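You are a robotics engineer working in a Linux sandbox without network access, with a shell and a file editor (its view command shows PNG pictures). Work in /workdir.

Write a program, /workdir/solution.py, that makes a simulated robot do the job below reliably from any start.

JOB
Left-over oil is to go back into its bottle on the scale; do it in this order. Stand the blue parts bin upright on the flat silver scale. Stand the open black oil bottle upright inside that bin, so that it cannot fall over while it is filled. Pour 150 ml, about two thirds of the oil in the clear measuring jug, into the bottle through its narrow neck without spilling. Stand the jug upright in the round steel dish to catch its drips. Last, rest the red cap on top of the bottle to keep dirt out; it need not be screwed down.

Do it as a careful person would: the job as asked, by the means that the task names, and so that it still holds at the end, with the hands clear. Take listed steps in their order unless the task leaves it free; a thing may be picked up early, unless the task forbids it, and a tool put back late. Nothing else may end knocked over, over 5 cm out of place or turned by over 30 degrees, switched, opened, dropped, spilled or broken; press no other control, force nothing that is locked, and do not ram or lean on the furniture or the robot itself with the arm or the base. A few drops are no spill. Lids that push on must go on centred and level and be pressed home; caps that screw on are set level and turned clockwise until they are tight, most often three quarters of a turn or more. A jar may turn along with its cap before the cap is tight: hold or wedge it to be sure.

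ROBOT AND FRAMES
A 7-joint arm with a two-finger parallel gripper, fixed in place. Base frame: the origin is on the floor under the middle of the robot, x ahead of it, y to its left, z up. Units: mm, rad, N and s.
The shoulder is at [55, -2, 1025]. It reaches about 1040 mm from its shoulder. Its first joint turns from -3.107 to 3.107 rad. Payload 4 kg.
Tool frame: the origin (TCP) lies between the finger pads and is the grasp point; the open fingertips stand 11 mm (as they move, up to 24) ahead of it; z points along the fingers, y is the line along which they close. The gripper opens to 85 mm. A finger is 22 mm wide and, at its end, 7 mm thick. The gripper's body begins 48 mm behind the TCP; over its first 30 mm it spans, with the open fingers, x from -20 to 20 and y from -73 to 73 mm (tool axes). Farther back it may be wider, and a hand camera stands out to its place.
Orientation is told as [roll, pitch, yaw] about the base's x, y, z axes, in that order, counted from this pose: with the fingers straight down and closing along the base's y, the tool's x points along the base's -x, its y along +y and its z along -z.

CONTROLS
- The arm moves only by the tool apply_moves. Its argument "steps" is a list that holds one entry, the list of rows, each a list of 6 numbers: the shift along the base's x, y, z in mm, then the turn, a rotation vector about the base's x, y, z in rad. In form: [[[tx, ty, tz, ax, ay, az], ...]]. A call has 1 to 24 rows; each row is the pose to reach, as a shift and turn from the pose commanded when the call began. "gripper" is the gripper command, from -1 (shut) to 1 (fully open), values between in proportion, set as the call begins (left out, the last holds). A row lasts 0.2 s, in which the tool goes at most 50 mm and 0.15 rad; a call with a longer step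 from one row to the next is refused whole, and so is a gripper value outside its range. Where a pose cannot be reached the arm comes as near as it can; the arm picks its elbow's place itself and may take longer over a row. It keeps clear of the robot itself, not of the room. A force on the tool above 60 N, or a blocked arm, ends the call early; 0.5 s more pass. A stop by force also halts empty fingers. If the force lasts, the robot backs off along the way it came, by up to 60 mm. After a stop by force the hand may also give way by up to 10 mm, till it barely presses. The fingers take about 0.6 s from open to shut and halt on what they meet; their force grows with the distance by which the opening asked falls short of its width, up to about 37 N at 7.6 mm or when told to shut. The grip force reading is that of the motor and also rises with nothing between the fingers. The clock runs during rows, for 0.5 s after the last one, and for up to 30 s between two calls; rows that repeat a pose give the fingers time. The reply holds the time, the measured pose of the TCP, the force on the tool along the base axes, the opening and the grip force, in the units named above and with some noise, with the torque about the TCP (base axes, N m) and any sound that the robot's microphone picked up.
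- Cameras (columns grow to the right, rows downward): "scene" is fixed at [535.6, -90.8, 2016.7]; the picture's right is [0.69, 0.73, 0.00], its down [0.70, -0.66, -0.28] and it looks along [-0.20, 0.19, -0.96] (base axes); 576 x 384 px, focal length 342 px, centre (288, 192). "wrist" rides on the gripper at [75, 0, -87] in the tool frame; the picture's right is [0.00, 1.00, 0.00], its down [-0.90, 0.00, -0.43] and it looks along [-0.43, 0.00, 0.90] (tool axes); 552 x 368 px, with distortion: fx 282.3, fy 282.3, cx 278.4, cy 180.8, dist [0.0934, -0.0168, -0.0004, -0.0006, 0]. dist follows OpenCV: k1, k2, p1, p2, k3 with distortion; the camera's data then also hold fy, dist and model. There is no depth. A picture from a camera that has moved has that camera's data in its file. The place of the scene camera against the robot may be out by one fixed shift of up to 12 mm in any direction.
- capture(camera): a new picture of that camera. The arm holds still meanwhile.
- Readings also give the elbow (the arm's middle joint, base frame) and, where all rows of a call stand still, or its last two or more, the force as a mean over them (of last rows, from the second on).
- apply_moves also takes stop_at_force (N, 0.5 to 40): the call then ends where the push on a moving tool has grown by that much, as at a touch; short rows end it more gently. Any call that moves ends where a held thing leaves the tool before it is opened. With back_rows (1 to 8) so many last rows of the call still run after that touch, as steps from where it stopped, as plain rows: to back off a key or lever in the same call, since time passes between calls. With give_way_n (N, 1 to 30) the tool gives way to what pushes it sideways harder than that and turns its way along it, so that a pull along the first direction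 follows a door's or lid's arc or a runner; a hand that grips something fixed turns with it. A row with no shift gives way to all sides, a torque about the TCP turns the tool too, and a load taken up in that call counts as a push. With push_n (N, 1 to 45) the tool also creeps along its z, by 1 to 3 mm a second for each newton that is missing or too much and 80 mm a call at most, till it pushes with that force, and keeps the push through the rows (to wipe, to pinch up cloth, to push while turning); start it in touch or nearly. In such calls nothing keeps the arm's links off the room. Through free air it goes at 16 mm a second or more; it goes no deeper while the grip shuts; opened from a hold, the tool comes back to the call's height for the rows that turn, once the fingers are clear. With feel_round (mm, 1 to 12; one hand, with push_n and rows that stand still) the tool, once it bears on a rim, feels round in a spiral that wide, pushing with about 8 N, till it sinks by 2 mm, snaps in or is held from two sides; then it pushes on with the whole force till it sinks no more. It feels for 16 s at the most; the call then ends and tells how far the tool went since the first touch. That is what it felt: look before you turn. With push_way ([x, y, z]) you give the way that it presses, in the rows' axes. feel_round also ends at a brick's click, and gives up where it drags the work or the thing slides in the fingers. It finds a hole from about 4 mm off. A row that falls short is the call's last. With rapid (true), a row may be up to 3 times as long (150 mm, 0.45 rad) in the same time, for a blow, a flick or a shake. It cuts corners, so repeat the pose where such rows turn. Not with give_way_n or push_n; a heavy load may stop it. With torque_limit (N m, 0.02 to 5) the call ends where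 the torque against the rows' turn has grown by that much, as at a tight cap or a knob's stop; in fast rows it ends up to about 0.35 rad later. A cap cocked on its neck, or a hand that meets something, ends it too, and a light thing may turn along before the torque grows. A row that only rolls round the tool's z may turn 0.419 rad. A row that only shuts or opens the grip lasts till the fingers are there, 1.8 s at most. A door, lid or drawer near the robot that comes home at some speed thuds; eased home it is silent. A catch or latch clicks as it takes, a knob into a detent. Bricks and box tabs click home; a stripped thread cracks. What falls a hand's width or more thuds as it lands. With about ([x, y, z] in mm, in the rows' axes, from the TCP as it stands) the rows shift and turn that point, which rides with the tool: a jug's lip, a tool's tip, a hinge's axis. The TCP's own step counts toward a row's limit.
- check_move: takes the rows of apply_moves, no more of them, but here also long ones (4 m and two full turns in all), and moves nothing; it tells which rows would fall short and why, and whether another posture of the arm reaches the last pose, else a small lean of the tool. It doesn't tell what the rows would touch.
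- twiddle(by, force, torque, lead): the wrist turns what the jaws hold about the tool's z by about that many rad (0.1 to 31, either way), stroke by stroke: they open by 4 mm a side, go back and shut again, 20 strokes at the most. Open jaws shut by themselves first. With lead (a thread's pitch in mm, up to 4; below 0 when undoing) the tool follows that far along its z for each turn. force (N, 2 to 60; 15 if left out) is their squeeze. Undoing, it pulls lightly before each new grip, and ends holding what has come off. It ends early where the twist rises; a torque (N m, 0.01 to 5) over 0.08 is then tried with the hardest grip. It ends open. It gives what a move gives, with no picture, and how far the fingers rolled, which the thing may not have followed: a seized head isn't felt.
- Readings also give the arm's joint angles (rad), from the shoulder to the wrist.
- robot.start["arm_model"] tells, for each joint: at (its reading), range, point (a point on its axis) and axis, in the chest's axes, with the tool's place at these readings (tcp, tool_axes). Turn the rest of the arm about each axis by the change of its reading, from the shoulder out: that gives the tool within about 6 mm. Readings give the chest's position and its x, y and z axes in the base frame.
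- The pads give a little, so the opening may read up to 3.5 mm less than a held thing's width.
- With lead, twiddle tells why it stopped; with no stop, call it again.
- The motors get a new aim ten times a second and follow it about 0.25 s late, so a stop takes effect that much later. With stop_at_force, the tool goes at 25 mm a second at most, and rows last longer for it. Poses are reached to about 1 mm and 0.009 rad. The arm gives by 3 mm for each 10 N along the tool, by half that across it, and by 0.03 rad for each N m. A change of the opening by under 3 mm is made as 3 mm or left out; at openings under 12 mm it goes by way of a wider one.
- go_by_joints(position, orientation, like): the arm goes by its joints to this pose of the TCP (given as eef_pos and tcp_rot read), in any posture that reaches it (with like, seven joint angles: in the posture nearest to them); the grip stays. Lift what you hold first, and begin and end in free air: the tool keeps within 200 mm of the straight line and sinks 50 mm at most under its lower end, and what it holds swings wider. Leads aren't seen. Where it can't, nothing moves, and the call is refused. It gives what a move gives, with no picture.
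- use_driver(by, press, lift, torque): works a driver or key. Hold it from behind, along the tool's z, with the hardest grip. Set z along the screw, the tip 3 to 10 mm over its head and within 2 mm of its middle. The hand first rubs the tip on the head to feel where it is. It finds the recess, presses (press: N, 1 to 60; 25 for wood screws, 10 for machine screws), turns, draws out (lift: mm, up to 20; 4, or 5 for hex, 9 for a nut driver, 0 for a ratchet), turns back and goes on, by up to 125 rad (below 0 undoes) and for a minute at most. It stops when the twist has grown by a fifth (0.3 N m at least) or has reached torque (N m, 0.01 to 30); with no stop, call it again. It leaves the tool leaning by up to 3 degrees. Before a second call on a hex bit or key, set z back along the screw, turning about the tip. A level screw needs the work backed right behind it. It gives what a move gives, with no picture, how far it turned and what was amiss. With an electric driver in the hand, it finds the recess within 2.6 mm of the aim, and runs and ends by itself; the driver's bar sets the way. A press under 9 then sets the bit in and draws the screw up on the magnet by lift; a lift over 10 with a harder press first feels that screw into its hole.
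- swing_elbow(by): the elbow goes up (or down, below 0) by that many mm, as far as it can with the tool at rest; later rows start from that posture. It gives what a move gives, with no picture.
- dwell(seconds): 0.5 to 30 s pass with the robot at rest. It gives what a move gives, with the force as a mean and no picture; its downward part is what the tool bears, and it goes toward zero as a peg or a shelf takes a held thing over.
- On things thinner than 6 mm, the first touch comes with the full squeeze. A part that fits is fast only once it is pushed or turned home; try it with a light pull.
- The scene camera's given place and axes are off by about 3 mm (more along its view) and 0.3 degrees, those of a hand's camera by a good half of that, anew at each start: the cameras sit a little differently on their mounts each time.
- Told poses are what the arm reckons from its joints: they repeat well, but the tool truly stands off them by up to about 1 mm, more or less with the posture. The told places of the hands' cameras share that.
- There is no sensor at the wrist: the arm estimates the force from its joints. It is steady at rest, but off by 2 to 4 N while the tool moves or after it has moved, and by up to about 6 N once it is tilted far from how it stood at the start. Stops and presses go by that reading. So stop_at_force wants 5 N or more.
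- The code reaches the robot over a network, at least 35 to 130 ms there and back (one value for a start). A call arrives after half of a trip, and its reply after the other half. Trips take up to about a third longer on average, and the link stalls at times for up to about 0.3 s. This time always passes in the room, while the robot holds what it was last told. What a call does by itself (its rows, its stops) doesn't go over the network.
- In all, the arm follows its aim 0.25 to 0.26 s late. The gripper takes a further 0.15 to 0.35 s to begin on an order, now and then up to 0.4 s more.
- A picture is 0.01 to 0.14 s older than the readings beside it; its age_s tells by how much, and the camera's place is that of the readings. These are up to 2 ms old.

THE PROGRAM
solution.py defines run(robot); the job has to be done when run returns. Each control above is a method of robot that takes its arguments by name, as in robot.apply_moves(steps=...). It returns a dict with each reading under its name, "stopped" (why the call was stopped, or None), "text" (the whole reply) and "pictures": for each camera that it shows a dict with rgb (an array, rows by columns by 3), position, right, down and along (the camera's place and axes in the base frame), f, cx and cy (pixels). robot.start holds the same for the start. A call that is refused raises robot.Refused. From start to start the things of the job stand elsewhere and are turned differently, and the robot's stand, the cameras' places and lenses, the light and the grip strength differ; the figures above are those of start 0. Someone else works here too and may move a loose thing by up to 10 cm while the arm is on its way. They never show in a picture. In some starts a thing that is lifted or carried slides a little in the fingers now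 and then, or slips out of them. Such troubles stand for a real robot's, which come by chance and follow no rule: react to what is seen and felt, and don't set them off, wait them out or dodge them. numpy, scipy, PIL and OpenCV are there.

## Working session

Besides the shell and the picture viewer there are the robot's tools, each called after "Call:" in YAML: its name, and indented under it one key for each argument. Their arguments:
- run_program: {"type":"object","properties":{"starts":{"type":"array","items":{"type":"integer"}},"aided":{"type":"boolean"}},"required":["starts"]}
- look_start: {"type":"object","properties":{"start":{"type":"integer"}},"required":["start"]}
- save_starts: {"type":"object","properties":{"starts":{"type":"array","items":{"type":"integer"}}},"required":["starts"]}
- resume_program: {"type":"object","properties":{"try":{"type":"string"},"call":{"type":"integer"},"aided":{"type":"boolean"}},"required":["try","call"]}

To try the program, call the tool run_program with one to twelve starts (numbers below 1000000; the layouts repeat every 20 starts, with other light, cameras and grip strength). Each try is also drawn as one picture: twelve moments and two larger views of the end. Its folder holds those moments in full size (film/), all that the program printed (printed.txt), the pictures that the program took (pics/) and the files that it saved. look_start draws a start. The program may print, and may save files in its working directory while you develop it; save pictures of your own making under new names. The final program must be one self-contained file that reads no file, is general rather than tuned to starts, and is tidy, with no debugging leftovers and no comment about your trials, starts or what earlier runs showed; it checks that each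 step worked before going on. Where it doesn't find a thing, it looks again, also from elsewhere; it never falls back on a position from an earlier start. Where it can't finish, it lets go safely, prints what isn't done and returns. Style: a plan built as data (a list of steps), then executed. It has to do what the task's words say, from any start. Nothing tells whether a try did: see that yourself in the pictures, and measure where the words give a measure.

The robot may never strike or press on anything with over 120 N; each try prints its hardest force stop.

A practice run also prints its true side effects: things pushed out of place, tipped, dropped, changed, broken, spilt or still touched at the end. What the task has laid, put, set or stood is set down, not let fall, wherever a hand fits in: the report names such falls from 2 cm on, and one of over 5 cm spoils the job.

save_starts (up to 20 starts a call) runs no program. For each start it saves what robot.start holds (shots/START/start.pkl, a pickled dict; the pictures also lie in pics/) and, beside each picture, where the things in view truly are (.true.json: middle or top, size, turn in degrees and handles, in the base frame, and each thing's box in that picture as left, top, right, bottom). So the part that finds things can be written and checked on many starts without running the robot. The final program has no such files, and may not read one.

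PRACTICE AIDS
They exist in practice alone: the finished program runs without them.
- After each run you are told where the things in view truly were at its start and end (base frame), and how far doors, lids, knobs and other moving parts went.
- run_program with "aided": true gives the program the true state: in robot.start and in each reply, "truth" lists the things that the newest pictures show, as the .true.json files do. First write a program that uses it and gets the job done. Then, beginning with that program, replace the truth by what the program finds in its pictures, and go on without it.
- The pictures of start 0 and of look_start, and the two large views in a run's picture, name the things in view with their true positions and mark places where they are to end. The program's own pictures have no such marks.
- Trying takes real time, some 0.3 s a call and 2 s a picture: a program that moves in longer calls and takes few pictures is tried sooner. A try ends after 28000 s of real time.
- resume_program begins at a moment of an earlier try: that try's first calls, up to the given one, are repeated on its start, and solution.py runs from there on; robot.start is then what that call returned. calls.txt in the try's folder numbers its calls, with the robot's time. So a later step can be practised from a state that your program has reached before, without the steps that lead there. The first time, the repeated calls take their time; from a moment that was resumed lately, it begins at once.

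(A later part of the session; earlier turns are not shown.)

```bash
cd /workdir/src && cat a_core.py b_things.py
```

```text
"""Puts left-over oil back into its bottle on the scale. Units: mm, rad, g, s; base frame unless told otherwise."""
import itertools
import math
from dataclasses import dataclass
from typing import Callable, NamedTuple

import cv2
import numpy as np
from scipy import ndimage
from scipy.spatial.transform import Rotation

X, Y, Z = np.eye(3)
TOOL_DOWN = np.diag([-1.0, 1.0, -1.0])
CAMERA_AT = np.array([75.0, 0.0, -87.0])
CAMERA_AXES = np.array([[0.0, 1.0, 0.0], [-0.902, 0.0, -0.432], [-0.432, 0.0, 0.902]])   # right, down, along
MAST = np.array([-60.0, 170.0])
BENCH = 860.0
FREE_AIR = BENCH + 335


class Trouble(Exception):
    """Something did not go as planned."""


class NoWay(Trouble):
    """No move was found that is both clear and in reach."""


# ---------------------------------------------------------------- poses

def unit(v):
    return np.asarray(v, float) / np.linalg.norm(v, axis=-1, keepdims=True)


def turn(axis, angle):
    return Rotation.from_rotvec(np.asarray(axis, float) * angle).as_matrix()


def pose(at=(0, 0, 0), axes=np.eye(3)):
    T = np.eye(4)
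    T[:3, :3], T[:3, 3] = axes, at
    return T


def standing(x, y, z, yaw=0.0):
    return pose((x, y, z), turn(Z, yaw))


def shifted(T, by):
    return pose(T[:3, 3] + by, T[:3, :3])


def at_height(T, z):
    return shifted(T, Z * (z - T[2, 3]))


def turned_about(point, axes):
    return pose(point - axes @ point, axes)


def placed(T, points):
    return np.asarray(points, float) @ T[:3, :3].T + T[:3, 3]


def inverse(T):
    return pose(-T[:3, :3].T @ T[:3, 3], T[:3, :3].T)


def yaw_of(T):
    return math.atan2(T[1, 0], T[0, 0])


def righted(T):
    return standing(*T[:3, 3], yaw_of(T))


def fallen(T):
    return T[2, 2] < 0.5


def all_round(count):
    return np.arange(count) * 2 * math.pi / count


def difference(A, B):
    """Shift and rotation vector that lead from pose A to pose B."""
    return B[:3, 3] - A[:3, 3], Rotation.from_matrix(B[:3, :3] @ A[:3, :3].T).as_rotvec()


def apart(A, B):
    """Distance and angle between two poses."""
    return np.linalg.norm(difference(A, B), axis=1)


def between(A, B, shares):
    """Poses at the given shares of the straight way from A to B."""
    shift, spin = difference(A, B)
    poses = np.tile(A, (len(shares), 1, 1))
    poses[:, :3, 3] += np.outer(shares, shift)
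    poses[:, :3, :3] = Rotation.from_rotvec(np.outer(shares, spin)).as_matrix() @ A[:3, :3]
    return poses


def resample(route, step, step_angle):
    """Poses along a route, no more than the given steps apart."""
    poses = [route[0]]
    for A, B in zip(route, route[1:]):
        count = max(1, math.ceil(max(apart(A, B) / (step, step_angle))))
        poses.extend(between(A, B, np.arange(1, count + 1) / count))
    return np.array(poses)


def tool_axes(heading, lean=0.0):
    """Fingers down, the camera on the side `heading`, the fingers leaning towards that side by `lean`."""
    return turn(Z, heading + math.pi) @ turn(Y, lean) @ TOOL_DOWN


# ---------------------------------------------------------------- the arm

class Kinematics:
    """The arm's geometry, used to choose grips and postures that keep a whole move in reach."""

    def __init__(self, start):
        model = start["arm_model"]
        origin, axes = np.array(start["chest position"]), np.array(start["chest axes"]).T
        self.zero = np.array(model["at"])
        self.low, self.high = np.array(model["range"]).T
        self.points = np.array(model["point"]) @ axes.T + origin
        self.axes = unit(np.array(model["axis"]) @ axes.T)
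        self.tool = pose(axes @ model["tcp"] + origin,
                         Rotation.from_matrix(axes @ np.array(model["tool_axes"]).T).as_matrix())
        self.skew = [np.cross(np.eye(3), a) for a in self.axes]
        self.shoulder = np.append(self.points[0, :2], self.points[1, 2])
        self.hand = np.linalg.norm(self.tool[:3, 3] - self.points[5])
        self.refused = []     # postures to which the robot found no way from where it is

    def forward(self, q):
        """Tool place, tool axes, joint places and joint axes for many postures at once."""
        R, t = np.tile(np.eye(3), (len(q), 1, 1)), np.zeros((len(q), 3))
        points, axes = [], []
        for j, K in enumerate(self.skew):
            points.append(R @ self.points[j] + t)
            axes.append(R @ self.axes[j])
            angle = (q[:, j] - self.zero[j])[:, None, None]
            R = R @ (np.eye(3) + np.sin(angle) * K + (1 - np.cos(angle)) * (K @ K))
            t = points[-1] - R @ self.points[j]
        return R @ self.tool[:3, 3] + t, R @ self.tool[:3, :3], np.stack(points, 1), np.stack(axes, 1)

    def track(self, q, goals, rounds):
        """Least joint motion towards the goals, as the arm itself moves; gives postures and their cost."""
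        for left in range(rounds, -1, -1):
            at, R, points, axes = self.forward(q)
            error = np.hstack([(goals[:, :3, 3] - at) / 300,
                               Rotation.from_matrix(goals[:, :3, :3] @ R.transpose(0, 2, 1)).as_rotvec()])
            J = np.concatenate([np.cross(axes, at[:, None] - points) / 300, axes], 2)
            mobility = J.transpose(0, 2, 1) @ J
            if left:
                step = (J @ np.linalg.solve(mobility + 1e-3 * np.eye(6), error[..., None]))[..., 0]
                step /= np.maximum(1, np.abs(step).max(1, keepdims=True) / 0.4)
                q = np.clip(q + step, self.low, self.high)
        singular = np.maximum(0, 1 - np.sqrt(np.abs(np.linalg.eigvalsh(mobility)[:, 0])) / 0.16)
        miss = np.maximum(0, np.linalg.norm(error, axis=1) - 0.004)
        return q, self.strain(q, points, at) + 12 * singular ** 2 + 1000 * miss

    def strain(self, q, points, at):
        """Cost of coming near joint limits, the upper arm, the things on the bench, or the mast."""
        margin = np.minimum(q - self.low, self.high - q)
        cost = 6 * (np.maximum(0, np.array([.4, .4, .4, .35, .4, .3, .4]) - margin) ** 2).sum(1) / 0.16
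        upper_arm = np.linspace(points[:, 1], points[:, 3], 3)
        cost += 6 * (np.maximum(0, 290 - np.linalg.norm(upper_arm - at, axis=2).min(0)) / 50) ** 2
        cost += 3 * (np.maximum(0, BENCH + 400 - points[:, 3, 2]) / 100) ** 2
        return cost + self.near_mast(points, at) + 0.05 * q[:, 2] ** 2

    @staticmethod
    def near_mast(points, at):
        corners = [points[:, 1], points[:, 3], points[:, 5], at]
        links = np.vstack([np.linspace(a, b, 5)[1:] for a, b in zip(corners, corners[1:])])
        return 6 * (np.maximum(0, 165 - np.linalg.norm(links[1:, :, :2] - MAST, axis=2).min(0)) / 45) ** 2

    def wrist(self, T):
        """The wrist's centre as seen from the shoulder."""
        return T[:3, 3] - self.hand * T[:3, 2] - self.shoulder

    def outward(self, T):
        return unit(self.wrist(T) * (1, 1, 0))

    def leaned_out(self, T, angle):
        """Pose T, turned about the TCP so that the fingers point further away from the robot."""
        return pose(T[:3, 3], turn(np.cross(self.outward(T), Z), angle) @ T[:3, :3])

    def seeds(self, T):
        side = math.atan2(*self.wrist(T)[1::-1])
        return [[side + 0.7 * swing, 0.45, swing, 1.4, 0.0, 1.2, roll]
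                for swing in (-1.3, -0.65, 0.0, 0.65, 1.3) for roll in (-1.6, 1.6)]

    def drawn_in(self, T, reach):
        """Pose T, shifted on its level towards the robot till the wrist is within `reach` of the shoulder."""
        wrist = self.wrist(T)
        out, most = np.linalg.norm(wrist[:2]), math.sqrt(max(reach ** 2 - wrist[2] ** 2, 150 ** 2))
        return shifted(T, -wrist * (1, 1, 0) * max(0, 1 - most / out))

    def perch(self, T):
        """A pose like T in free air over the things, well within reach and not pointing back at the robot."""
        T = self.leaned_out(T, max(0, -T[:3, 2] @ self.outward(T)))
        return self.drawn_in(at_height(T, max(T[2, 3], FREE_AIR)), 690)

    def swing(self, joints, q):
        """Cost of going by the joints to each posture: for the way's length, its dip, and passing the mast."""
        way = joints + np.linspace(0, 1, 11)[1:-1, None, None] * (q - joints)
        at, R, points, _ = self.forward(way.reshape(-1, 7))
        lowest = np.min([at, at + R @ CAMERA_AT - 20, points[:, 5] - 40], 0)[:, 2].reshape(9, -1).min(0)
        cost = 0.3 * np.abs(q - joints).max(1) + np.clip((FREE_AIR - 30 - lowest) / 8, 0, 4)
        cost += np.minimum(self.near_mast(points, at).reshape(9, -1).max(0), 15)
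        return cost + sum(20 * (np.abs(q - posture).max(1) < 0.8) for posture in self.refused)

    def rate(self, routes, joints, any_posture):
        """Cost of each route and the posture to begin it in: the present one, unless any will do."""
        paths = [resample(route, 50, 0.15) for route in routes]
        owners = [(i, seed) for i, path in enumerate(paths) for seed in [joints] + self.seeds(path[0]) * any_posture]
        which, q = np.array([i for i, _ in owners]), np.array([seed for _, seed in owners], float)
        first, worst = self.track(q, np.array([path[0] for path in paths])[which], 25)
        worst *= any_posture
        q, total, longest = first, np.zeros(len(q)), max(map(len, paths))
        for k in range(1, longest):
            moved, cost = self.track(q, np.array([path[min(k, len(path) - 1)] for path in paths])[which], 3)
            cost += 10 * np.maximum(0, np.abs(moved - q).max(1) - 0.35)
            q, worst, total = moved, np.maximum(worst, cost), total + cost
        cost = worst + 0.2 * total / longest + any_posture * self.swing(joints, first)
        best = [min(np.flatnonzero(which == i), key=cost.__getitem__) for i in range(len(routes))]
        return cost[best], first[best]


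class Arm:
    """The robot's controls in terms of tool poses."""

    def __init__(self, robot):
        self.robot = robot
        self.model = Kinematics(robot.start)
        self.note(robot.start)

    def note(self, reply):
        self.pose = pose(reply["eef_pos"], Rotation.from_euler("xyz", reply["tcp_rot"]).as_matrix() @ TOOL_DOWN)
        self.joints, self.width = np.array(reply["joint angles"]), reply["width"]
        return reply

    def play(self, poses, **options):
        """Runs through poses, one a row; gives the reason if the arm stopped early."""
        for part in np.array_split(np.array(poses), math.ceil(len(poses) / 24)):
            rows = [np.concatenate(difference(self.pose, T)).tolist() for T in part]
            reply = self.note(self.robot.apply_moves(steps=[rows], **options))
            if reply["stopped"]:
                return reply["stopped"]
            if max(apart(self.pose, part[-1]) / (8, 0.06)) > 1:
                raise Trouble("the arm fell short of a pose")
        return None

    def follow(self, poses, **options):
        stopped = self.play(poses, **options)
        if stopped:
            raise Trouble(f"the arm stopped: {stopped}")

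    def move(self, *route, speed=160.0, rate=0.5, **options):
        """Moves along a route (mm/s, rad/s), easing in and out of each leg."""
        for goal in resample([self.pose, *route], 4.5 * speed, 4.5 * rate)[1:]:
            if max(apart(self.pose, goal) / (0.5, 0.004)) > 1:
                count = min(24, math.ceil(max(apart(self.pose, goal) / (speed, rate)) / 0.2 + 1))
                share = np.arange(1, count + 1) / count
                self.follow(between(self.pose, goal, share - 0.05 * np.sin(2 * math.pi * share)), **options)

    def jump(self, T, posture):
        """Goes by the joints to a pose in free air, in the given posture; tells whether there was a way."""
        angles = Rotation.from_matrix(T[:3, :3] @ TOOL_DOWN).as_euler("xyz")
        try:
            reply = self.robot.go_by_joints(position=T[:3, 3].tolist(), orientation=angles.tolist(),
                                            like=posture.tolist())
        except self.robot.Refused:
            self.model.refused.append(posture)
            return False
        self.model.refused.clear()
        if self.note(reply)["stopped"]:
            raise Trouble(f"the arm stopped: {reply['stopped']}")
        return True

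    def grip(self, width):
        self.note(self.robot.apply_moves(steps=[[[0.0] * 6] * 5], gripper=float(np.clip(width / 42.5 - 1, -1, 1))))

    def touch_down(self, depth):
        """Sinks slowly by at most `depth` and tells whether something was met."""
        count = math.ceil(depth / 2.4)
        way = between(self.pose, shifted(self.pose, -Z * depth), np.arange(1, count + 1) / count)
        return bool(self.play(way, stop_at_force=6.0))

    def capture(self, camera):
        return self.robot.capture(camera=camera)["pictures"][camera]


# ---------------------------------------------------------------- the things

# A thing's frame lies in the middle of its foot. The scale's display faces -y, and so does the bin's low front;
# the bottle's long side runs along x; the jug's handle points along +x.
DISPLAY = np.array([1.0, -86.0, 18.0])
MOUTH = np.array([0.0, 0.0, 223.0])
LIP = np.array([-72.0, 0.0, 145.0])
BAR = np.array([93.5, 0.0, 66.0])
LIFT, HOVER = 40, 45

# The ways in which the cap may lie after a fall, as moves from where it would stand.
ON_SIDE = pose((0, 11, 20.3), turn(X, math.pi / 2))
UPSIDE_DOWN = pose((0, 0, 22), turn(X, math.pi))

# Upright blocks with rounded corners: middle along x, foot, top, half length, half width, corner radius.
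SOLIDS = {
    "bin": [(0, 0, 125, 75, 118, 5)],
    "scale": [(0, 0, 21, 85, 110, 12)],
    "bottle": [(0, 0, 185, 59, 29, 18), (0, 185, 223, 20, 20, 20)],
    "jug": [(0, 0, 145, 60, 60, 60), (14, 30, 145, 87, 12, 5)],
    "dish": [(0, 0, 42, 75, 75, 75)],
    "cap": [(0, 0, 22, 20, 20, 20)],
    "robot": [(0, -300, 130, 70, 70, 70)],
}


def rounded(half_x, half_y, radius, z, count, x=0.0):
    """Evenly spaced points, anticlockwise, on a level rectangle with rounded corners."""
    angle = (np.arange(65) + 0.5) * math.pi / 32
    c, s = np.cos(angle), np.sin(angle)
    line = np.stack([x + np.sign(c) * (half_x - radius) + radius * c,
                     np.sign(s) * (half_y - radius) + radius * s, np.full(65, float(z))], 1)
    return spaced(line, count)


def steps_along(line):
    return np.linalg.norm(np.diff(line, axis=0), axis=1)


def spaced(line, count, steps=None):
    """Evenly spaced points along a polyline, whose steps may be measured in another way."""
    run = np.append(0, np.cumsum(steps_along(line) if steps is None else steps))
    return np.stack([np.interp((np.arange(count) + 0.5) * run[-1] / count, run, c) for c in line.T], 1)


def top_of(name, T):
    return placed(T, Z * SOLIDS[name][-1][2])


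def skin(name):
    """Points on a thing's sides, as balls of no radius."""
    points = np.vstack([rounded(half_x, half_y, radius, z, max(8, (half_x + half_y) // 6), x)
                        for x, foot, top, half_x, half_y, radius in SOLIDS[name] for z in np.linspace(foot, top, 4)])
    return np.pad(points, ((0, 0), (0, 1)))


def hand_balls(opening):
    """Balls (x, y, z, radius) in the tool frame that enclose the hand and its camera."""
    fingers = [(0, side * y, z, radius) for side in (-1, 1)
               for y, z, radius in ((opening / 2 + 4, 8, 13), (opening / 2 + 14, -26, 20), (42, -65, 30))]
    return np.array(fingers + [(0, 0, -z, 46) for z in range(100, 320, 50)] + [(75, 0, -108, 36)], float)


def moved_balls(T, balls):
    return np.hstack([placed(T, balls[:, :3]), balls[:, 3:]])


def gap(points, things):
    """Distance of each point from the nearest of the things, which are given as name: pose."""
    least = np.full(points.shape[:-1], 1e3)
    for name, T in things.items():
        local = placed(inverse(T), points)
        for x, foot, top, half_x, half_y, radius in SOLIDS[name]:
            out = np.abs(local[..., :2] - (x, 0)) - (half_x - radius, half_y - radius)
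            level = np.linalg.norm(np.maximum(out, 0), axis=-1) - radius
            upright = np.maximum(foot - local[..., 2], local[..., 2] - top)
            least = np.minimum(least, np.hypot(np.maximum(level, 0), np.maximum(upright, 0)))
    return least


def crowding(route, balls, things):
    """Cost of how near balls that ride with the tool come to the things along a route."""
    poses = resample(route, 25, 0.12)
    points = np.einsum("pij,bj->pbi", poses[:, :3, :3], balls[:, :3]) + poses[:, None, :3, 3]
    room = (gap(points, things) - balls[:, 3]).min()
    return 12 * (max(0, 30 - room) / 30) ** 2 + 100 * (room < 3)


@dataclass(frozen=True)
class Handling:
    """How a thing is taken and where it is to go."""
    grips: list           # (tool pose in the thing's frame, cost)
    standoffs: tuple      # distances from the grip at which the hand pauses to look
    opening: float        # of the fingers on their way in and out
    squeeze: float        # opening asked while it is held
    thickness: tuple      # least and most opening that a good hold reads
    target: str           # the thing it is to stand on or in
    rests: list           # (its pose in the target's frame, cost)
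    leeway: float         # how far it may stand from that place
    hover: float = HOVER  # how high it is carried over a rim; this allows for as much as it can slide in the fingers
    sag: float = 0.0      # how far it tips forward in the fingers once it is lifted
    hooks: bool = False   # whether a finger reaches through a handle
    snug: bool = False    # whether it goes home only where it is centred exactly
    stances: tuple = (pose(),)    # how it may be laid back on the bench, as moves from where it stood

    def loaded(self, grip):
        """The tool's pose in the thing's frame once the fingers bear its weight."""
        return turned_about(grip[:3, 3], turn(Y, self.sag)) @ grip


def grip_on(point, heading, lean, ahead=9):
    """The tool pose that has a point between the pads, near their ends."""
    axes = tool_axes(heading, lean)
    return pose(point - ahead * axes[:, 2], axes)


def workable(T):
    """Whether the tool points down enough, with its fingers side by side, to take or leave a thing on a surface."""
    return T[2, 2] < -0.32 and abs(T[2, 1]) < 0.35


HANDLING = {
    "bin": Handling(
        grips=[(pose((73 * wall, 10, 96), tool_axes(way * math.pi / 2, lean)), 2 * abs(lean))
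               for wall in (1, -1) for way in (1, -1) for lean in (0, 0.35, -0.35)],
        standoffs=(120,), opening=40, squeeze=0, thickness=(1.2, 7), target="scale",
        rests=[(standing(x, 30, 18, way * math.pi / 2), abs(x) / 4) for way in (1, -1) for x in (0, -10, 10)],
        leeway=22, hover=60),
    "bottle": Handling(
        grips=[(grip_on(Z * 141, heading, 0.8, 16), 0) for heading in all_round(2)]
        + [(grip_on(Z * (212 + 5 * math.sin(lean)), heading, lean), 15 + 3 * lean + abs(math.sin(heading)))
           for heading in all_round(8) for lean in (0, 0.3, 0.6, 0.9)],
        standoffs=(110,), opening=85, squeeze=0, thickness=(29, 61), target="bin",
        rests=[(standing(0, 0, 4, way * math.pi / 2 + askew), 5 * abs(askew))
               for way in (1, -1) for askew in (0, 0.45, -0.45)],
        leeway=40, hover=70),
    "jug": Handling(
        grips=[(grip_on(BAR, side * math.pi / 2, lean), 8 * (lean - 1.05))
               for side in (1, -1) for lean in (1.05, 1.22)],
        standoffs=(190, 75), opening=26, squeeze=0, thickness=(6.5, 14), target="dish",
        rests=[(standing(0, 0, 14, yaw), 0) for yaw in all_round(18)],
        leeway=16, sag=0.04, hooks=True),
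    "cap": Handling(
        grips=[(grip_on(11 * Z, heading, lean + quarters, ahead), 4 * abs(lean)) for heading in all_round(8)
               for lean, ahead in ((0, 15), (0.3, 16), (-0.3, 16), (0.95, 21)) for quarters in all_round(4)],
        standoffs=(190, 70), opening=72, squeeze=34, thickness=(35, 44), target="bottle",
        rests=[(standing(0, 0, 207.6, yaw), 0) for yaw in all_round(8)],
        leeway=7, snug=True,
        stances=tuple(standing(0, 0, 0, yaw) @ stance for yaw in all_round(8)
                      for stance in [pose(), UPSIDE_DOWN, *(ON_SIDE @ standing(0, 0, 0, a) for a in all_round(8))])),
}
BENEATH = {"bin": ("scale",), "bottle": ("bin", "scale"), "jug": ("dish",), "cap": ("bottle", "bin", "scale")}
UPRIGHT = math.cos(math.radians(4.5))

# Where a snug thing is tried, nearest first: a honeycomb of shifts 1.4 mm apart.
HONEYCOMB = sorted((1.4 * np.array([a + b / 2, b * 0.866, 0]) for a in range(-3, 4) for b in range(-3, 4)),
                   key=np.linalg.norm)[:31]


# ---------------------------------------------------------------- pouring

OIL_DENSITY = 0.91
OIL_TO_POUR, OIL_MARGIN = 150 * OIL_DENSITY, 7
AFTERFLOW = 6.5     # oil that comes when a tilt is merely repeated
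SCATTER = 2         # within which two readings of the scale agree
DRY_TILT, FIRST_TILT = math.radians(55), math.radians(69)
SLIDE_LIMIT = 15
POURING_ROUNDS = 16

# Oil (g) that the jug still holds when it is tilted by so many degrees.
TILTS, OIL_HELD = np.radians([56, 60, 64, 68, 72, 76, 80, 84, 88]), np.array([345, 268, 202, 147, 101, 63, 33, 14, 4])


def pouring_pose(mouth, yaw, tilt):
    """The jug tilted with its lip just over the mouth; nearer upright it is drawn up and back to stay clear."""
    away = max(0.0, 1 - tilt / DRY_TILT)
    axes = turn(Z, yaw) @ turn(Y, -tilt)
    lip = mouth + turn(Z, yaw) @ (3 + 43 * away, 0, 14 + 171 * away ** 1.3)
    return pose(lip - axes @ LIP, axes)


def jug_over(mouth, yaw, height):
    """The jug upright, with its foot at some height over the mouth."""
    return standing(*(mouth + Z * height), yaw) @ pose(-25 * X)


def ramp(start, end, rate):
    """Tilts, one a row, that lead from one to another at a rate in rad/s."""
    return np.linspace(start, end, math.ceil(abs(end - start) / rate / 0.2) + 2)[1:]


def tilt_that_leaves(oil):
    return np.interp(oil, OIL_HELD[::-1], TILTS[::-1])


def next_portion(stock, poured):
    """A tilt at which no oil comes yet, the tilt to go on to, and the oil that this should pour.

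    The first portion is a cautious one. It shows how much oil there is, so that the next can make up the rest."""
    lack = OIL_TO_POUR - poured
    if stock is None:
        return DRY_TILT, FIRST_TILT, lack - 0.6 * OIL_TO_POUR
    left = stock - poured
    return tilt_that_leaves(left) - 0.06, tilt_that_leaves(left - 1.09 * lack + AFTERFLOW), lack
```

```bash
cd /workdir && ls runs | tail -14; ls runs/052_start613219 runs/052_start613219/pics | head -120; cat runs/052_start613219/printed.txt; cat src/c_hand.py; cat src/z_joints.py; cat src/x32.py
```

```text
052_start196632
052_start289678
052_start33955
052_start371550
052_start465137
052_start558273
052_start613219
052_start720414
052_start842091
052_start907896
053_start33955
054_start33955
055_start33955
056_start33955
runs/052_start613219:
calls.txt
film
film.png
pics
printed.txt
solution.py

runs/052_start613219/pics:
000_scene.json
000_scene.png
000_wrist.json
000_wrist.png
001_scene.json
001_scene.png
002_scene.json
002_scene.png
007_wrist.json
007_wrist.png
012_wrist.json
012_wrist.png
017_wrist.json
017_wrist.png
022_wrist.json
022_wrist.png
028_wrist.json
028_wrist.png
035_scene.json
035_scene.png
040_scene.json
040_scene.png
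054_wrist.json
054_wrist.png
059_wrist.json
059_wrist.png
061_scene.json
061_scene.png
064_wrist.json
064_wrist.png
069_wrist.json
069_wrist.png
074_wrist.json
074_wrist.png
079_wrist.json
079_wrist.png
085_wrist.json
085_wrist.png
091_scene.json
091_scene.png
095_scene.json
095_scene.png
107_wrist.json
107_wrist.png
111_wrist.json
111_wrist.png
114_scene.json
114_scene.png
117_wrist.json
117_wrist.png
122_wrist.json
122_wrist.png
127_wrist.json
127_wrist.png
131_wrist.json
131_wrist.png
136_wrist.json
136_wrist.png
141_wrist.json
141_wrist.png
147_wrist.json
147_wrist.png
149_wrist.json
149_wrist.png
164_wrist.json
164_wrist.png
174_wrist.json
174_wrist.png
178_wrist.json
178_wrist.png
180_wrist.json
180_wrist.png
182_wrist.json
182_wrist.png
184_wrist.json
184_wrist.png
186_wrist.json
186_wrist.png
188_wrist.json
188_wrist.png
190_wrist.json
190_wrist.png
192_wrist.json
192_wrist.png
195_wrist.json
195_wrist.png
216_wrist.json
216_wrist.png
218_scene.json
218_scene.png
221_wrist.json
221_wrist.png
225_wrist.json
225_wrist.png
230_wrist.json
230_wrist.png
234_wrist.json
234_wrist.png
238_wrist.json
238_wrist.png
243_wrist.json
243_wrist.png
248_wrist.json
248_wrist.png
250_wrist.json
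250_wrist.png
265_wrist.json
265_wrist.png
274_wrist.json
274_wrist.png
278_wrist.json
Could not yet stand the jug in the dish: its check failed.
Could not yet stand the jug in the dish: the jug does not seem to be where it was.
Could not yet stand the jug in the dish: the jug met nothing beneath it.
Could not yet stand the jug in the dish: the jug met nothing beneath it.
Could not yet stand the jug in the dish: the jug met nothing beneath it.
Could not yet stand the jug in the dish: the jug met nothing beneath it.
Could not yet stand the jug in the dish: the jug met nothing beneath it.
Could not yet stand the jug in the dish: the jug met nothing beneath it.
Could not yet stand the jug in the dish: the jug met nothing beneath it.
Poured 151 ml by the scale.
All steps are done.


# ---------------------------------------------------------------- watching the jug in the hand

# Oval sections of the jug's wall and of the upper part of its handle: middle (x, z), half width, half thickness.
WALL = np.array([(0, 40, 51.5, 51.5), (0, 135, 58.2, 58.2)])
HANDLE = np.array([(58, 131.9, 11.4, 5.4), (76, 133, 11.1, 5.6), (86, 131, 10.7, 5.7), (92.9, 125, 10.3, 5.4),
                   (95.8, 116, 10, 5)])
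KNUCKLE = np.array([80.0, 0.0, 133.0])


def tube_outlines(sections, eye):
    """The two outlines of a tube with oval sections, as seen from `eye`."""
    x, z, wide, thick = spaced(sections, 25).T
    middles = np.stack([x, 0 * x, z], 1)
    across = np.cross(unit(np.gradient(middles, axis=0)), Y)
    sight = (eye - middles) @ Y / wide + 1j * ((eye - middles) * across).sum(1) / thick
    grazed = [sight / abs(sight) * np.exp(1j * side * np.arccos(1 / abs(sight))) for side in (-1, 1)]
    return [middles + np.outer(wide * g.real, Y) + (thick * g.imag)[:, None] * across for g in grazed]


def held_contours(eye):
    """The outlines of the jug's handle, the near part of its rim and the outline of its wall, as seen from `eye`."""
    angle = np.linspace(-1.2, 1.2, 25)
    rim = np.stack([58.1 * np.cos(angle), 58.1 * np.sin(angle), np.full(25, 144.5)], 1)
    wall = max(tube_outlines(WALL, eye), key=lambda line: line[0, 0])
    return np.array([*tube_outlines(HANDLE, eye), rim, wall])


def streaks(picture):
    """How plainly, and which way, the picture is streaked at each pixel: as vectors of the doubled angle."""
    down, right = np.gradient(picture.channel("light", 0.9))
    parts = np.dstack([right ** 2 - down ** 2, 2 * right * down, right ** 2 + down ** 2])
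    parts = cv2.GaussianBlur(parts, (0, 0), 1.5)
    return parts[..., :2] / (parts[..., 2:] + 0.008 ** 2) * picture.open[..., None]


def nudges(amounts):
    """Small moves of the jug in its own frame. Each is given as a shift, and a turn about the top of the handle."""
    moves = np.tile(np.eye(4), (len(amounts), 1, 1))
    moves[:, :3, :3] = Rotation.from_rotvec(amounts[:, 3:]).as_matrix()
    moves[:, :3, 3] = amounts[:, :3] + KNUCKLE - moves[:, :3, :3] @ KNUCKLE
    return moves


def agreement(picture, field, poses):
    """For each pose of the jug, how well the streaks of the picture run along its contours."""
    contours = held_contours(placed(inverse(poses[len(poses) // 2]), picture.eye))
    pixels = picture.project(contours @ poses[:, None, :3, :3].swapaxes(2, 3) + poses[:, None, None, :3, 3])
    u, v = np.moveaxis(unit(np.gradient(pixels, axis=2)), -1, 0)
    shown = picture.sample(field, pixels.reshape(len(poses), -1, 2)).reshape(pixels.shape)
    return (shown[..., 0] * (v * v - u * u) - shown[..., 1] * 2 * u * v).mean((1, 2))


def lattice(steps, counts):
    return block(*(np.arange(-count, count + 1) * step for step, count in zip(steps, counts)))


def held_fit(picture, T, spread):
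    """The best fit of the jug in the hand, as a move from pose T; `spread` is how large each amount of it may be."""
    field, steps = streaks(picture), np.array([1, 1, 1, 0.05, 0.05, 0.05])

    def ranked(amounts):
        unlikely = 0.03 * ((amounts / np.add(spread, 1e-9)) ** 2).sum(1)
        parts = np.array_split(amounts, len(amounts) // 1000 + 1)
        matches = np.concatenate([agreement(picture, field, T @ nudges(part)) for part in parts])
        return amounts[np.argsort(unlikely - matches)]

    found = ranked(lattice(steps, spread // steps))[:8]
    for share in (0.5, 0.5, 0.25, 0.25):
        found = np.array([ranked(amounts + lattice(share * steps, np.sign(spread)))[0] for amounts in found])
    move = nudges(ranked(found)[:1])
    return Fit(agreement(picture, field, T @ move)[0], move[0])


class LipWatch:
    """Follows the lip of the held jug with the wrist camera, for the jug may slide or turn between the fingers."""

    def __init__(self, arm, grip):
        """The grip has just been checked by touch: what seems amiss along x and z is the camera's own offset."""
        self.arm, self.grip = arm, grip
        self.first = self.seen(pose(), (3, 14, 4, 0.16, 0, 0.11), pose())
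        self.offset = (placed(self.first, KNUCKLE) - KNUCKLE) * (1, 0, 1)
        self.last = self.first
        self.check(13)

    def seen(self, about, spread, otherwise):
        """How the jug seems to have moved in the fingers, sought round a given move."""
        picture = Picture(self.arm.capture("wrist"), finger_blocks(self.arm.pose, self.arm.width))
        fit = held_fit(picture, self.arm.pose @ inverse(self.grip) @ about, spread)
        return about @ fit.pose if fit.match > 0.38 else otherwise

    @property
    def drift(self):
        """How far the lip is from its place. The sideways part shows less well and counts for less."""
        return (placed(self.last, LIP) - LIP - self.offset) * (0, 0.8, 1)

    def check(self, limit):
        if abs(self.drift[1]) > limit:
            raise Trouble("the jug has turned in the fingers")

    def look(self):
        """Gives the lip's drift as it was and as it is now."""
        before, self.last = self.drift, self.seen(shifted(self.first, -6 * Z), (0, 8, 13, 0.1, 0, 0.06), self.last)
        self.check(17)
        return before, self.drift

# ======== joint log (development only)
_cheap = Job.cheapest
def cheapest(s, options, what, any_posture=False, least=40.0):
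    b, p = _cheap(s, options, what, any_posture, least)
    if 'jug' in what or s.held == 'jug':
        m = s.arm.model; q = p[None]; path = resample(b.route, 50, .15)
        for T in path: q, c = m.track(q, T[None], 3)
        log('PLAN', what, round(b.cost, 1), m.rate([b.route], s.arm.joints, any_posture)[0].round(1), p.round(2), '->', q[0].round(2), np.round(b.choice, 2) if np.ndim(b.choice) == 0 and b.choice is not None else '')
    return b, p
Job.cheapest = cheapest
_wrap(Arm, 'move', after=lambda s, r, *a: Dev.job.held == 'jug' and log('  q', s.joints.round(2), s.pose[:3, 3].round()))
from PIL import Image, ImageDraw
import glob, sys
ns=sys.argv[2:]; W,H=480,320
M=Image.new('RGB',(W*4,H*-(-len(ns)//4)))
for i,n in enumerate(ns):
    im=Image.open(glob.glob(f'/workdir/runs/{sys.argv[1]}/pics/{n}_*.png')[0]).convert('RGB').resize((W,H),Image.LANCZOS); ImageDraw.Draw(im).text((4,4),n,fill='yellow'); M.paste(im,(i%4*W,i//4*H))
M.save('/tmp/m.png')
```

```bash
cd /workdir && cat runs/052_start613219/calls.txt | cut -c1-170 | sed -n '150,420p'
```

```text
150 336.7 s apply_moves
151 336.8 s capture
152 338.7 s apply_moves
153 338.8 s capture
154 340.4 s apply_moves
155 340.5 s capture
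156 342.2 s apply_moves
157 342.3 s capture
158 344.0 s apply_moves
159 344.1 s capture
160 345.8 s apply_moves
161 345.9 s capture
162 347.6 s apply_moves
163 347.6 s capture
164 349.4 s apply_moves
165 349.4 s capture
166 351.1 s apply_moves
167 356.1 s apply_moves
168 358.7 s apply_moves
169 359.6 s apply_moves
170 363.9 s apply_moves
171 365.3 s apply_moves
172 366.5 s apply_moves
173 370.5 s apply_moves
174 373.3 s apply_moves
175 375.1 s apply_moves
176 380.1 s apply_moves
177 382.0 s apply_moves
178 383.0 s apply_moves
179 384.6 s apply_moves
180 387.0 s apply_moves
181 390.5 s go_by_joints
182 392.9 s apply_moves
183 395.2 s apply_moves
184 395.3 s capture
185 397.5 s apply_moves
186 397.6 s capture
187 400.9 s go_by_joints
188 402.1 s apply_moves
189 402.2 s capture
190 405.1 s apply_moves
191 412.0 s go_by_joints
192 413.2 s apply_moves
193 413.3 s capture
194 416.4 s apply_moves
195 422.8 s go_by_joints
196 424.2 s apply_moves
197 424.3 s capture
198 425.8 s apply_moves
199 430.2 s go_by_joints
200 431.7 s apply_moves
201 431.8 s capture
202 433.3 s apply_moves
203 435.8 s go_by_joints
204 436.9 s apply_moves
205 437.0 s capture
206 442.3 s apply_moves
207 450.2 s go_by_joints
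208 451.6 s apply_moves
209 451.7 s capture
210 457.6 s apply_moves
211 461.2 s go_by_joints
212 463.6 s apply_moves
213 465.6 s apply_moves
214 465.6 s capture
215 472.1 s apply_moves
216 472.2 s capture
217 477.7 s apply_moves
218 480.5 s apply_moves
219 482.5 s apply_moves
220 484.3 s apply_moves
221 487.2 s apply_moves
222 490.2 s apply_moves
223 492.6 s apply_moves
224 493.6 s apply_moves
225 498.6 s apply_moves
226 500.1 s apply_moves
227 506.0 s apply_moves
228 508.4 s apply_moves
229 508.5 s capture
230 510.9 s apply_moves
231 513.5 s apply_moves
232 514.5 s apply_moves
233 516.8 s apply_moves
234 519.2 s apply_moves
235 520.1 s apply_moves
236 524.2 s apply_moves
237 525.6 s apply_moves
238 525.6 s capture
239 529.5 s apply_moves
240 535.3 s apply_moves
241 535.4 s capture
242 537.1 s apply_moves
243 537.1 s capture
244 538.9 s apply_moves
245 538.9 s capture
246 540.6 s apply_moves
247 540.7 s capture
248 542.4 s apply_moves
249 542.5 s capture
250 544.2 s apply_moves
251 544.3 s capture
252 546.0 s apply_moves
253 546.1 s capture
254 547.8 s apply_moves
255 547.9 s capture
256 549.6 s apply_moves
257 555.0 s apply_moves
258 557.4 s apply_moves
259 562.4 s apply_moves
260 563.8 s apply_moves
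261 569.4 s apply_moves
262 571.8 s apply_moves
263 571.9 s capture
264 574.3 s apply_moves
265 576.5 s apply_moves
266 578.6 s apply_moves
267 581.0 s apply_moves
268 582.0 s apply_moves
269 586.5 s apply_moves
270 588.1 s apply_moves
271 589.3 s apply_moves
272 593.3 s apply_moves
273 596.1 s apply_moves
274 597.7 s apply_moves
275 602.6 s apply_moves
276 604.4 s apply_moves
277 605.4 s apply_moves
278 607.0 s apply_moves
279 609.4 s apply_moves
280 612.9 s go_by_joints
281 615.0 s apply_moves
282 617.2 s apply_moves
283 617.3 s capture
284 619.5 s apply_moves
285 619.6 s capture
286 622.8 s go_by_joints
287 624.0 s apply_moves
288 624.0 s capture
289 627.0 s apply_moves
290 633.9 s go_by_joints
291 635.2 s apply_moves
292 635.3 s capture
293 638.6 s apply_moves
294 645.0 s go_by_joints
295 646.4 s apply_moves
296 646.5 s capture
297 648.2 s apply_moves
298 652.6 s go_by_joints
299 654.0 s apply_moves
300 654.1 s capture
301 655.9 s apply_moves
302 658.4 s go_by_joints
303 659.6 s apply_moves
304 659.7 s capture
305 663.5 s apply_moves
306 671.4 s go_by_joints
307 672.9 s apply_moves
308 673.0 s capture
309 679.0 s apply_moves
310 682.6 s go_by_joints
311 684.7 s apply_moves
312 686.7 s apply_moves
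313 686.8 s capture
314 692.2 s apply_moves
315 692.3 s capture
316 697.7 s apply_moves
317 700.5 s apply_moves
318 702.5 s apply_moves
319 704.3 s apply_moves
320 707.2 s apply_moves
321 710.2 s apply_moves
322 712.6 s apply_moves
323 713.6 s apply_moves
324 718.3 s apply_moves
325 719.7 s apply_moves
326 725.1 s apply_moves
327 727.6 s apply_moves
328 727.7 s capture
329 730.2 s apply_moves
330 732.8 s apply_moves
331 733.7 s apply_moves
332 740.2 s apply_moves
333 741.8 s apply_moves
334 741.9 s capture
335 743.3 s apply_moves
336 747.4 s apply_moves
337 748.4 s apply_moves
338 748.5 s capture
339 751.8 s apply_moves
340 755.0 s apply_moves
341 757.4 s apply_moves
342 757.5 s capture
343 759.5 s apply_moves
344 764.2 s apply_moves
345 766.2 s apply_moves
346 767.3 s apply_moves
347 768.8 s apply_moves
348 771.0 s apply_moves
349 774.8 s go_by_joints
350 777.0 s apply_moves
351 778.3 s apply_moves
352 778.4 s capture
353 789.5 s apply_moves
354 791.8 s go_by_joints
355 793.3 s apply_moves
356 793.4 s capture
357 804.5 s apply_moves
358 809.1 s go_by_joints
359 810.5 s apply_moves
360 810.6 s capture
361 819.8 s apply_moves
362 826.3 s go_by_joints
363 828.7 s apply_moves
364 830.9 s apply_moves
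365 831.0 s capture
366 835.1 s apply_moves
367 837.3 s apply_moves
368 844.7 s go_by_joints
369 847.3 s apply_moves
370 848.7 s apply_moves
371 848.8 s capture
372 859.7 s apply_moves
373 864.3 s go_by_joints
374 865.6 s apply_moves
375 865.7 s capture
376 875.0 s apply_moves
377 883.1 s go_by_joints
378 885.5 s apply_moves
379 887.6 s apply_moves
380 887.7 s capture
381 894.0 s apply_moves
382 894.1 s capture
383 897.3 s apply_moves
384 900.0 s apply_moves
385 902.0 s apply_moves
386 903.8 s apply_moves
387 904.9 s apply_moves
388 906.9 s apply_moves
389 909.5 s apply_moves
390 911.3 s apply_moves
391 912.9 s apply_moves
392 918.1 s apply_moves
393 919.2 s apply_moves
394 920.7 s apply_moves
395 921.7 s apply_moves
396 922.7 s apply_moves
397 924.3 s apply_moves
398 929.5 s apply_moves
399 930.6 s apply_moves
400 932.0 s apply_moves
401 933.0 s apply_moves
402 934.0 s apply_moves
403 935.6 s apply_moves
404 940.8 s apply_moves
405 942.1 s apply_moves
406 943.5 s apply_moves
407 944.5 s apply_moves
408 945.5 s apply_moves
409 947.2 s apply_moves
410 952.4 s apply_moves
411 953.8 s apply_moves
412 955.3 s apply_moves
413 956.3 s apply_moves
414 957.3 s apply_moves
415 959.0 s apply_moves
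416 964.2 s apply_moves
417 965.4 s apply_moves
418 966.8 s apply_moves
419 968.0 s apply_moves
420 969.0 s apply_moves
```

```bash
cd /workdir && ls runs/052_start613219/pics | grep png | tr '\n' ' '; sed -n '420,520p' runs/052_start613219/calls.txt | tr '\n' ';'; ls runs/052_start613219/film; cat src/z_dev.py
```

```text
000_scene.png 000_wrist.png 001_scene.png 002_scene.png 007_wrist.png 012_wrist.png 017_wrist.png 022_wrist.png 028_wrist.png 035_scene.png 040_scene.png 054_wrist.png 059_wrist.png 061_scene.png 064_wrist.png 069_wrist.png 074_wrist.png 079_wrist.png 085_wrist.png 091_scene.png 095_scene.png 107_wrist.png 111_wrist.png 114_scene.png 117_wrist.png 122_wrist.png 127_wrist.png 131_wrist.png 136_wrist.png 141_wrist.png 147_wrist.png 149_wrist.png 164_wrist.png 174_wrist.png 178_wrist.png 180_wrist.png 182_wrist.png 184_wrist.png 186_wrist.png 188_wrist.png 190_wrist.png 192_wrist.png 195_wrist.png 216_wrist.png 218_scene.png 221_wrist.png 225_wrist.png 230_wrist.png 234_wrist.png 238_wrist.png 243_wrist.png 248_wrist.png 250_wrist.png 265_wrist.png 274_wrist.png 278_wrist.png 280_wrist.png 282_wrist.png 284_wrist.png 286_wrist.png 288_wrist.png 290_wrist.png 292_wrist.png 301_wrist.png 322_wrist.png 324_scene.png 327_wrist.png 331_wrist.png 335_wrist.png 340_wrist.png 344_wrist.png 348_wrist.png 353_wrist.png 356_wrist.png 369_wrist.png 376_wrist.png 380_scene.png 384_scene.png 394_wrist.png 398_wrist.png 403_wrist.png 408_wrist.png 415_wrist.png 419_wrist.png 424_wrist.png 427_wrist.png 484_scene.png 488_wrist.png 492_wrist.png 496_wrist.png 500_wrist.png 506_wrist.png 508_wrist.png 513_scene.png 517_scene.png 526_wrist.png 527_scene.png 531_wrist.png 535_wrist.png 539_wrist.png 543_wrist.png 548_wrist.png 550_wrist.png 555_scene.png 559_scene.png 568_wrist.png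 420 969.0 s apply_moves;421 970.8 s apply_moves;422 976.0 s apply_moves;423 977.2 s apply_moves;424 978.6 s apply_moves;425 979.6 s apply_moves;426 981.1 s apply_moves;427 986.3 s apply_moves;428 987.5 s apply_moves;429 988.9 s apply_moves;430 989.9 s apply_moves;431 991.7 s apply_moves;432 996.8 s apply_moves;433 998.8 s apply_moves;434 999.7 s apply_moves;435 1001.3 s apply_moves;436 1003.7 s apply_moves;437 1003.8 s capture;438 1011.8 s go_by_joints;439 1014.1 s apply_moves;440 1015.5 s apply_moves;441 1015.6 s capture;442 1017.1 s apply_moves;443 1022.5 s go_by_joints;444 1024.0 s apply_moves;445 1024.1 s capture;446 1025.6 s apply_moves;447 1028.1 s go_by_joints;448 1029.3 s apply_moves;449 1029.4 s capture;450 1034.0 s apply_moves;451 1041.3 s go_by_joints;452 1042.7 s apply_moves;453 1042.8 s capture;454 1052.6 s apply_moves;455 1056.6 s go_by_joints;456 1058.8 s apply_moves;457 1060.8 s apply_moves;458 1060.9 s capture;459 1067.6 s apply_moves;460 1067.7 s capture;461 1073.0 s apply_moves;462 1075.6 s apply_moves;463 1077.6 s apply_moves;464 1079.4 s apply_moves;465 1079.5 s capture;466 1080.8 s apply_moves;467 1083.5 s apply_moves;468 1084.7 s apply_moves;469 1084.8 s capture;470 1087.0 s apply_moves;471 1092.1 s apply_moves;472 1094.1 s apply_moves;473 1095.8 s apply_moves;474 1098.0 s apply_moves;475 1102.2 s go_by_joints;476 1104.2 s apply_moves;477 1105.7 s apply_moves;478 1105.8 s capture;479 1115.3 s capture;480 1116.8 s apply_moves;481 1119.1 s go_by_joints;482 1120.3 s apply_moves;483 1120.4 s capture;484 1123.4 s apply_moves;485 1130.3 s go_by_joints;486 1131.5 s apply_moves;487 1131.6 s capture;488 1134.8 s apply_moves;489 1137.9 s go_by_joints;490 1139.5 s apply_moves;491 1139.5 s capture;492 1141.4 s apply_moves;493 1149.0 s go_by_joints;494 1150.6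 s apply_moves;495 1150.7 s capture;496 1152.6 s apply_moves;497 1155.9 s go_by_joints;498 1157.9 s apply_moves;499 1159.5 s apply_moves;500 1159.6 s capture;501 1161.2 s apply_moves;502 1161.3 s capture;503 1162.5 s apply_moves;504 1165.3 s apply_moves;505 1167.5 s apply_moves;506 1169.3 s apply_moves;507 1169.3 s capture;508 1172.3 s apply_moves;509 1175.2 s apply_moves;510 1176.3 s apply_moves;511 1176.4 s capture;512 1178.0 s apply_moves;513 1183.1 s apply_moves;514 1185.3 s apply_moves;515 1186.9 s apply_moves;516 1187.9 s apply_moves;517 1189.1 s go_by_joints;518 1191.1 s apply_moves;519 1192.3 s apply_moves;520 1192.4 s capture;00_0s.png
01_61s.png
02_102s.png
03_163s.png
04_250s.png
05_387s.png
06_535s.png
07_692s.png
08_805s.png
09_997s.png
10_1085s.png
11_1194s.png


# ======== development only
import pickle, time as _time
np.set_printoptions(suppress=True, linewidth=200)
NAMES = {'bin': 'parts bin', 'bottle': 'motor oil bottle', 'jug': 'measuring jug', 'cap': 'lid', 'scale': 'kitchen scale', 'dish': 'steel parts dish'}
def log(*a):
    with open('log.txt', 'a') as f: print(*a, file=f)
def true_poses(truth):
    raw = {t['name']: t for t in truth or []}; out = {}
    for k, n in NAMES.items():
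        if n in raw:
            t = raw[n]; T = standing(t['centre'][0], t['centre'][1], t['foot_top_z'][0], math.radians(t['yaw']))
            out[k] = T @ pose((-14, 0, 0)) if k == 'jug' else T
    if 'scale' not in out and 'kitchen scale pan' in raw:
        t = raw['kitchen scale pan']; out['scale'] = standing(*t['top'][:2], 860, math.radians(t['yaw'])) @ pose((0, -18, 0))
    if 'dish' not in out and 'dish' in raw: out['dish'] = standing(*raw['dish']['top'][:2], 860, 0)
    return out
class Dev: n = 0; T = {}; job = None; label = 'x'; raw = {}; touched = set(); clock = 0
def _wrap(cls, name, before=None, after=None):
    f = getattr(cls, name)
    def g(s, *a, **k):
        if before: before(s, *a)
        r = f(s, *a, **k)
        if after: after(s, r, *a)
        return r
    setattr(cls, name, g)
def _capture(s, camera):
    rep = s.robot.capture(camera=camera); Dev.n += 1; j = Dev.job; now = true_poses(rep.get('truth')); Dev.raw = {t['name']: t for t in rep.get('truth') or []}
    if j.held: Dev.touched.add(j.held)
    for k, T in now.items():
        if k in Dev.T and k not in Dev.touched and level_distance(T, Dev.T[k]) > 5: log('MOVED', Dev.n, Dev.label, k, (T - Dev.T[k])[:3, 3].round(0), round(math.degrees(yaw_of(T) - yaw_of(Dev.T[k]))), 'tcp', s.pose[:3, 3].round(0), 'at', T[:3, 3].round(0), 't', rep.get('clock'))
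    Dev.T.update(now)
    pickle.dump(dict(pic=rep['pictures'][camera], pose=s.pose, joints=s.joints, width=s.width, truth=rep.get('truth'), all=dict(Dev.T), scene=dict(j.things), held=j.held, grip=j.grip), open(f'p{Dev.n:02d}_{Dev.label}{"_s" if camera == "scene" else ""}.pkl', 'wb'))
    return rep['pictures'][camera]
Arm.capture = _capture
def _err(name, T):
    if name not in Dev.T: return ''
    G = Dev.T[name]; p = LOOKS[name].period or 1e-9
    return f"{(T - G)[:3, 3].round(1)} {math.degrees((yaw_of(T) - yaw_of(G) + p / 2) % p - p / 2):.1f}"
def _label(l): Dev.label = l
def _init(s, r, robot): Dev.job = s; Dev.T = true_poses(robot.start.get('truth'))
_wrap(Job, '__init__', after=_init)
_wrap(Job, 'survey', lambda s, *a: _label('survey'))
_wrap(Job, 'look_down', lambda s, n, *a: _label('find_' + n), lambda s, r, n, *a: log('look', Dev.n, n, r is not None, Dev.m, r is not None and _err(n, r), 'LEAN' if r is not None and r[2, 2] < .999 else ''))
_wrap(Job, 'pinpoint', after=lambda s, r, n: log('pinpoint', n, _err(n, s.things[n])))
_wrap(Job, 'check_place', lambda s, n: _label('near_' + n), lambda s, r, n: log('near', Dev.n, n, Dev.m))
_wrap(Job, 'keep_track', lambda s: _label('track'), lambda s, r: r and log('TRACK', Dev.n, [(n, _err(n, s.things[n])) for n in r]))
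_wrap(Job, 'weigh', lambda s: _label('read'), lambda s, r: log('weigh', r, s.unweighed and s.unweighed[0] and round(math.degrees(s.unweighed[0]), 1) or ''))
_wrap(Job, 'lower', after=lambda s, r, *a: log('touch', s.held, round(r, 1)))
_wrap(Arm, 'jump', after=lambda s, r, T, q: r or log('REFUSED', T[:3, 3].round(0), s.joints, q.round(2)))
_wrap(Job, 'let_go', lambda s, *a: s.held and log('RECOVER', s.held, s.arm.width, s.arm.pose[:3, 3].round(0)))
_best_fit, _best_stance, _reading = best_fit, best_stance, grams_shown
def best_fit(*a): r = _best_fit(*a); Dev.m = round(float(r.match), 2); return r
def best_stance(*a): r = _best_stance(*a); Dev.m = round(float(r.match), 2); return r
def grams_shown(p, S):
    r = max(reading(p, S, d, b) for d in (3, 4) for b in (2, 3.5, 5)); log('ocr', Dev.n, round(float(r[0]), 2), round(float(r[1]), 2), r[2]); return _reading(p, S)
_held_fit = held_fit
def held_fit(*a): r = _held_fit(*a); Dev.hm = r.match; return r
def _lip(s, r):
    j = Dev.job; t = Dev.raw.get(NAMES['jug'])
    if t:
        C = inverse(j.carried()); e = placed(C, t['centre']) - [14, 0, 72.5]; h = placed(C, t['handles'][0]) - [94.6, 0, 80]
        true = np.array([e[1] + (e[1] - h[1]) * 86 / 80, e[2]]); log('lip', Dev.n, round(float(Dev.hm), 2), s.drift[1:].round(0), true.round(0), t['tilt'])
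        Dev.lips.append([Dev.hm, *(s.drift[1:] - true), *true, *(r[0][1:] - true)])
Dev.lips = []
def _portion(s, r, yaw):
    L = np.array(Dev.lips); Dev.lips = []
    if len(L): log('pouring', 'm', L[:, 0].min().round(2), 'err', np.abs(L[:, 1:3]).max(0).round(), 'true', np.abs(L[:, 3:5]).max(0).round(), 'lag', np.abs(L[1:, 5:]).max(0).round())
def _rel(s, r, where):
    if Dev.rel == 'jug': log('release sink', round(float(s.arm.pose[2, 3] - s.way_out[0][2, 3]), 1), 'slid', round(float(s.slid), 1))
_wrap(Job, 'release', lambda s, w: setattr(Dev, 'rel', s.held), _rel)
_wrap(LipWatch, '__init__', after=lambda s, r, *a: log('inhand first', round(float(Dev.hm), 2), s.drift[1:].round(0)))
_wrap(LipWatch, 'look', after=_lip); _wrap(LipWatch, '__init__', lambda s, *a: _label('held')); _wrap(Job, 'pour_portion', after=_portion)
```

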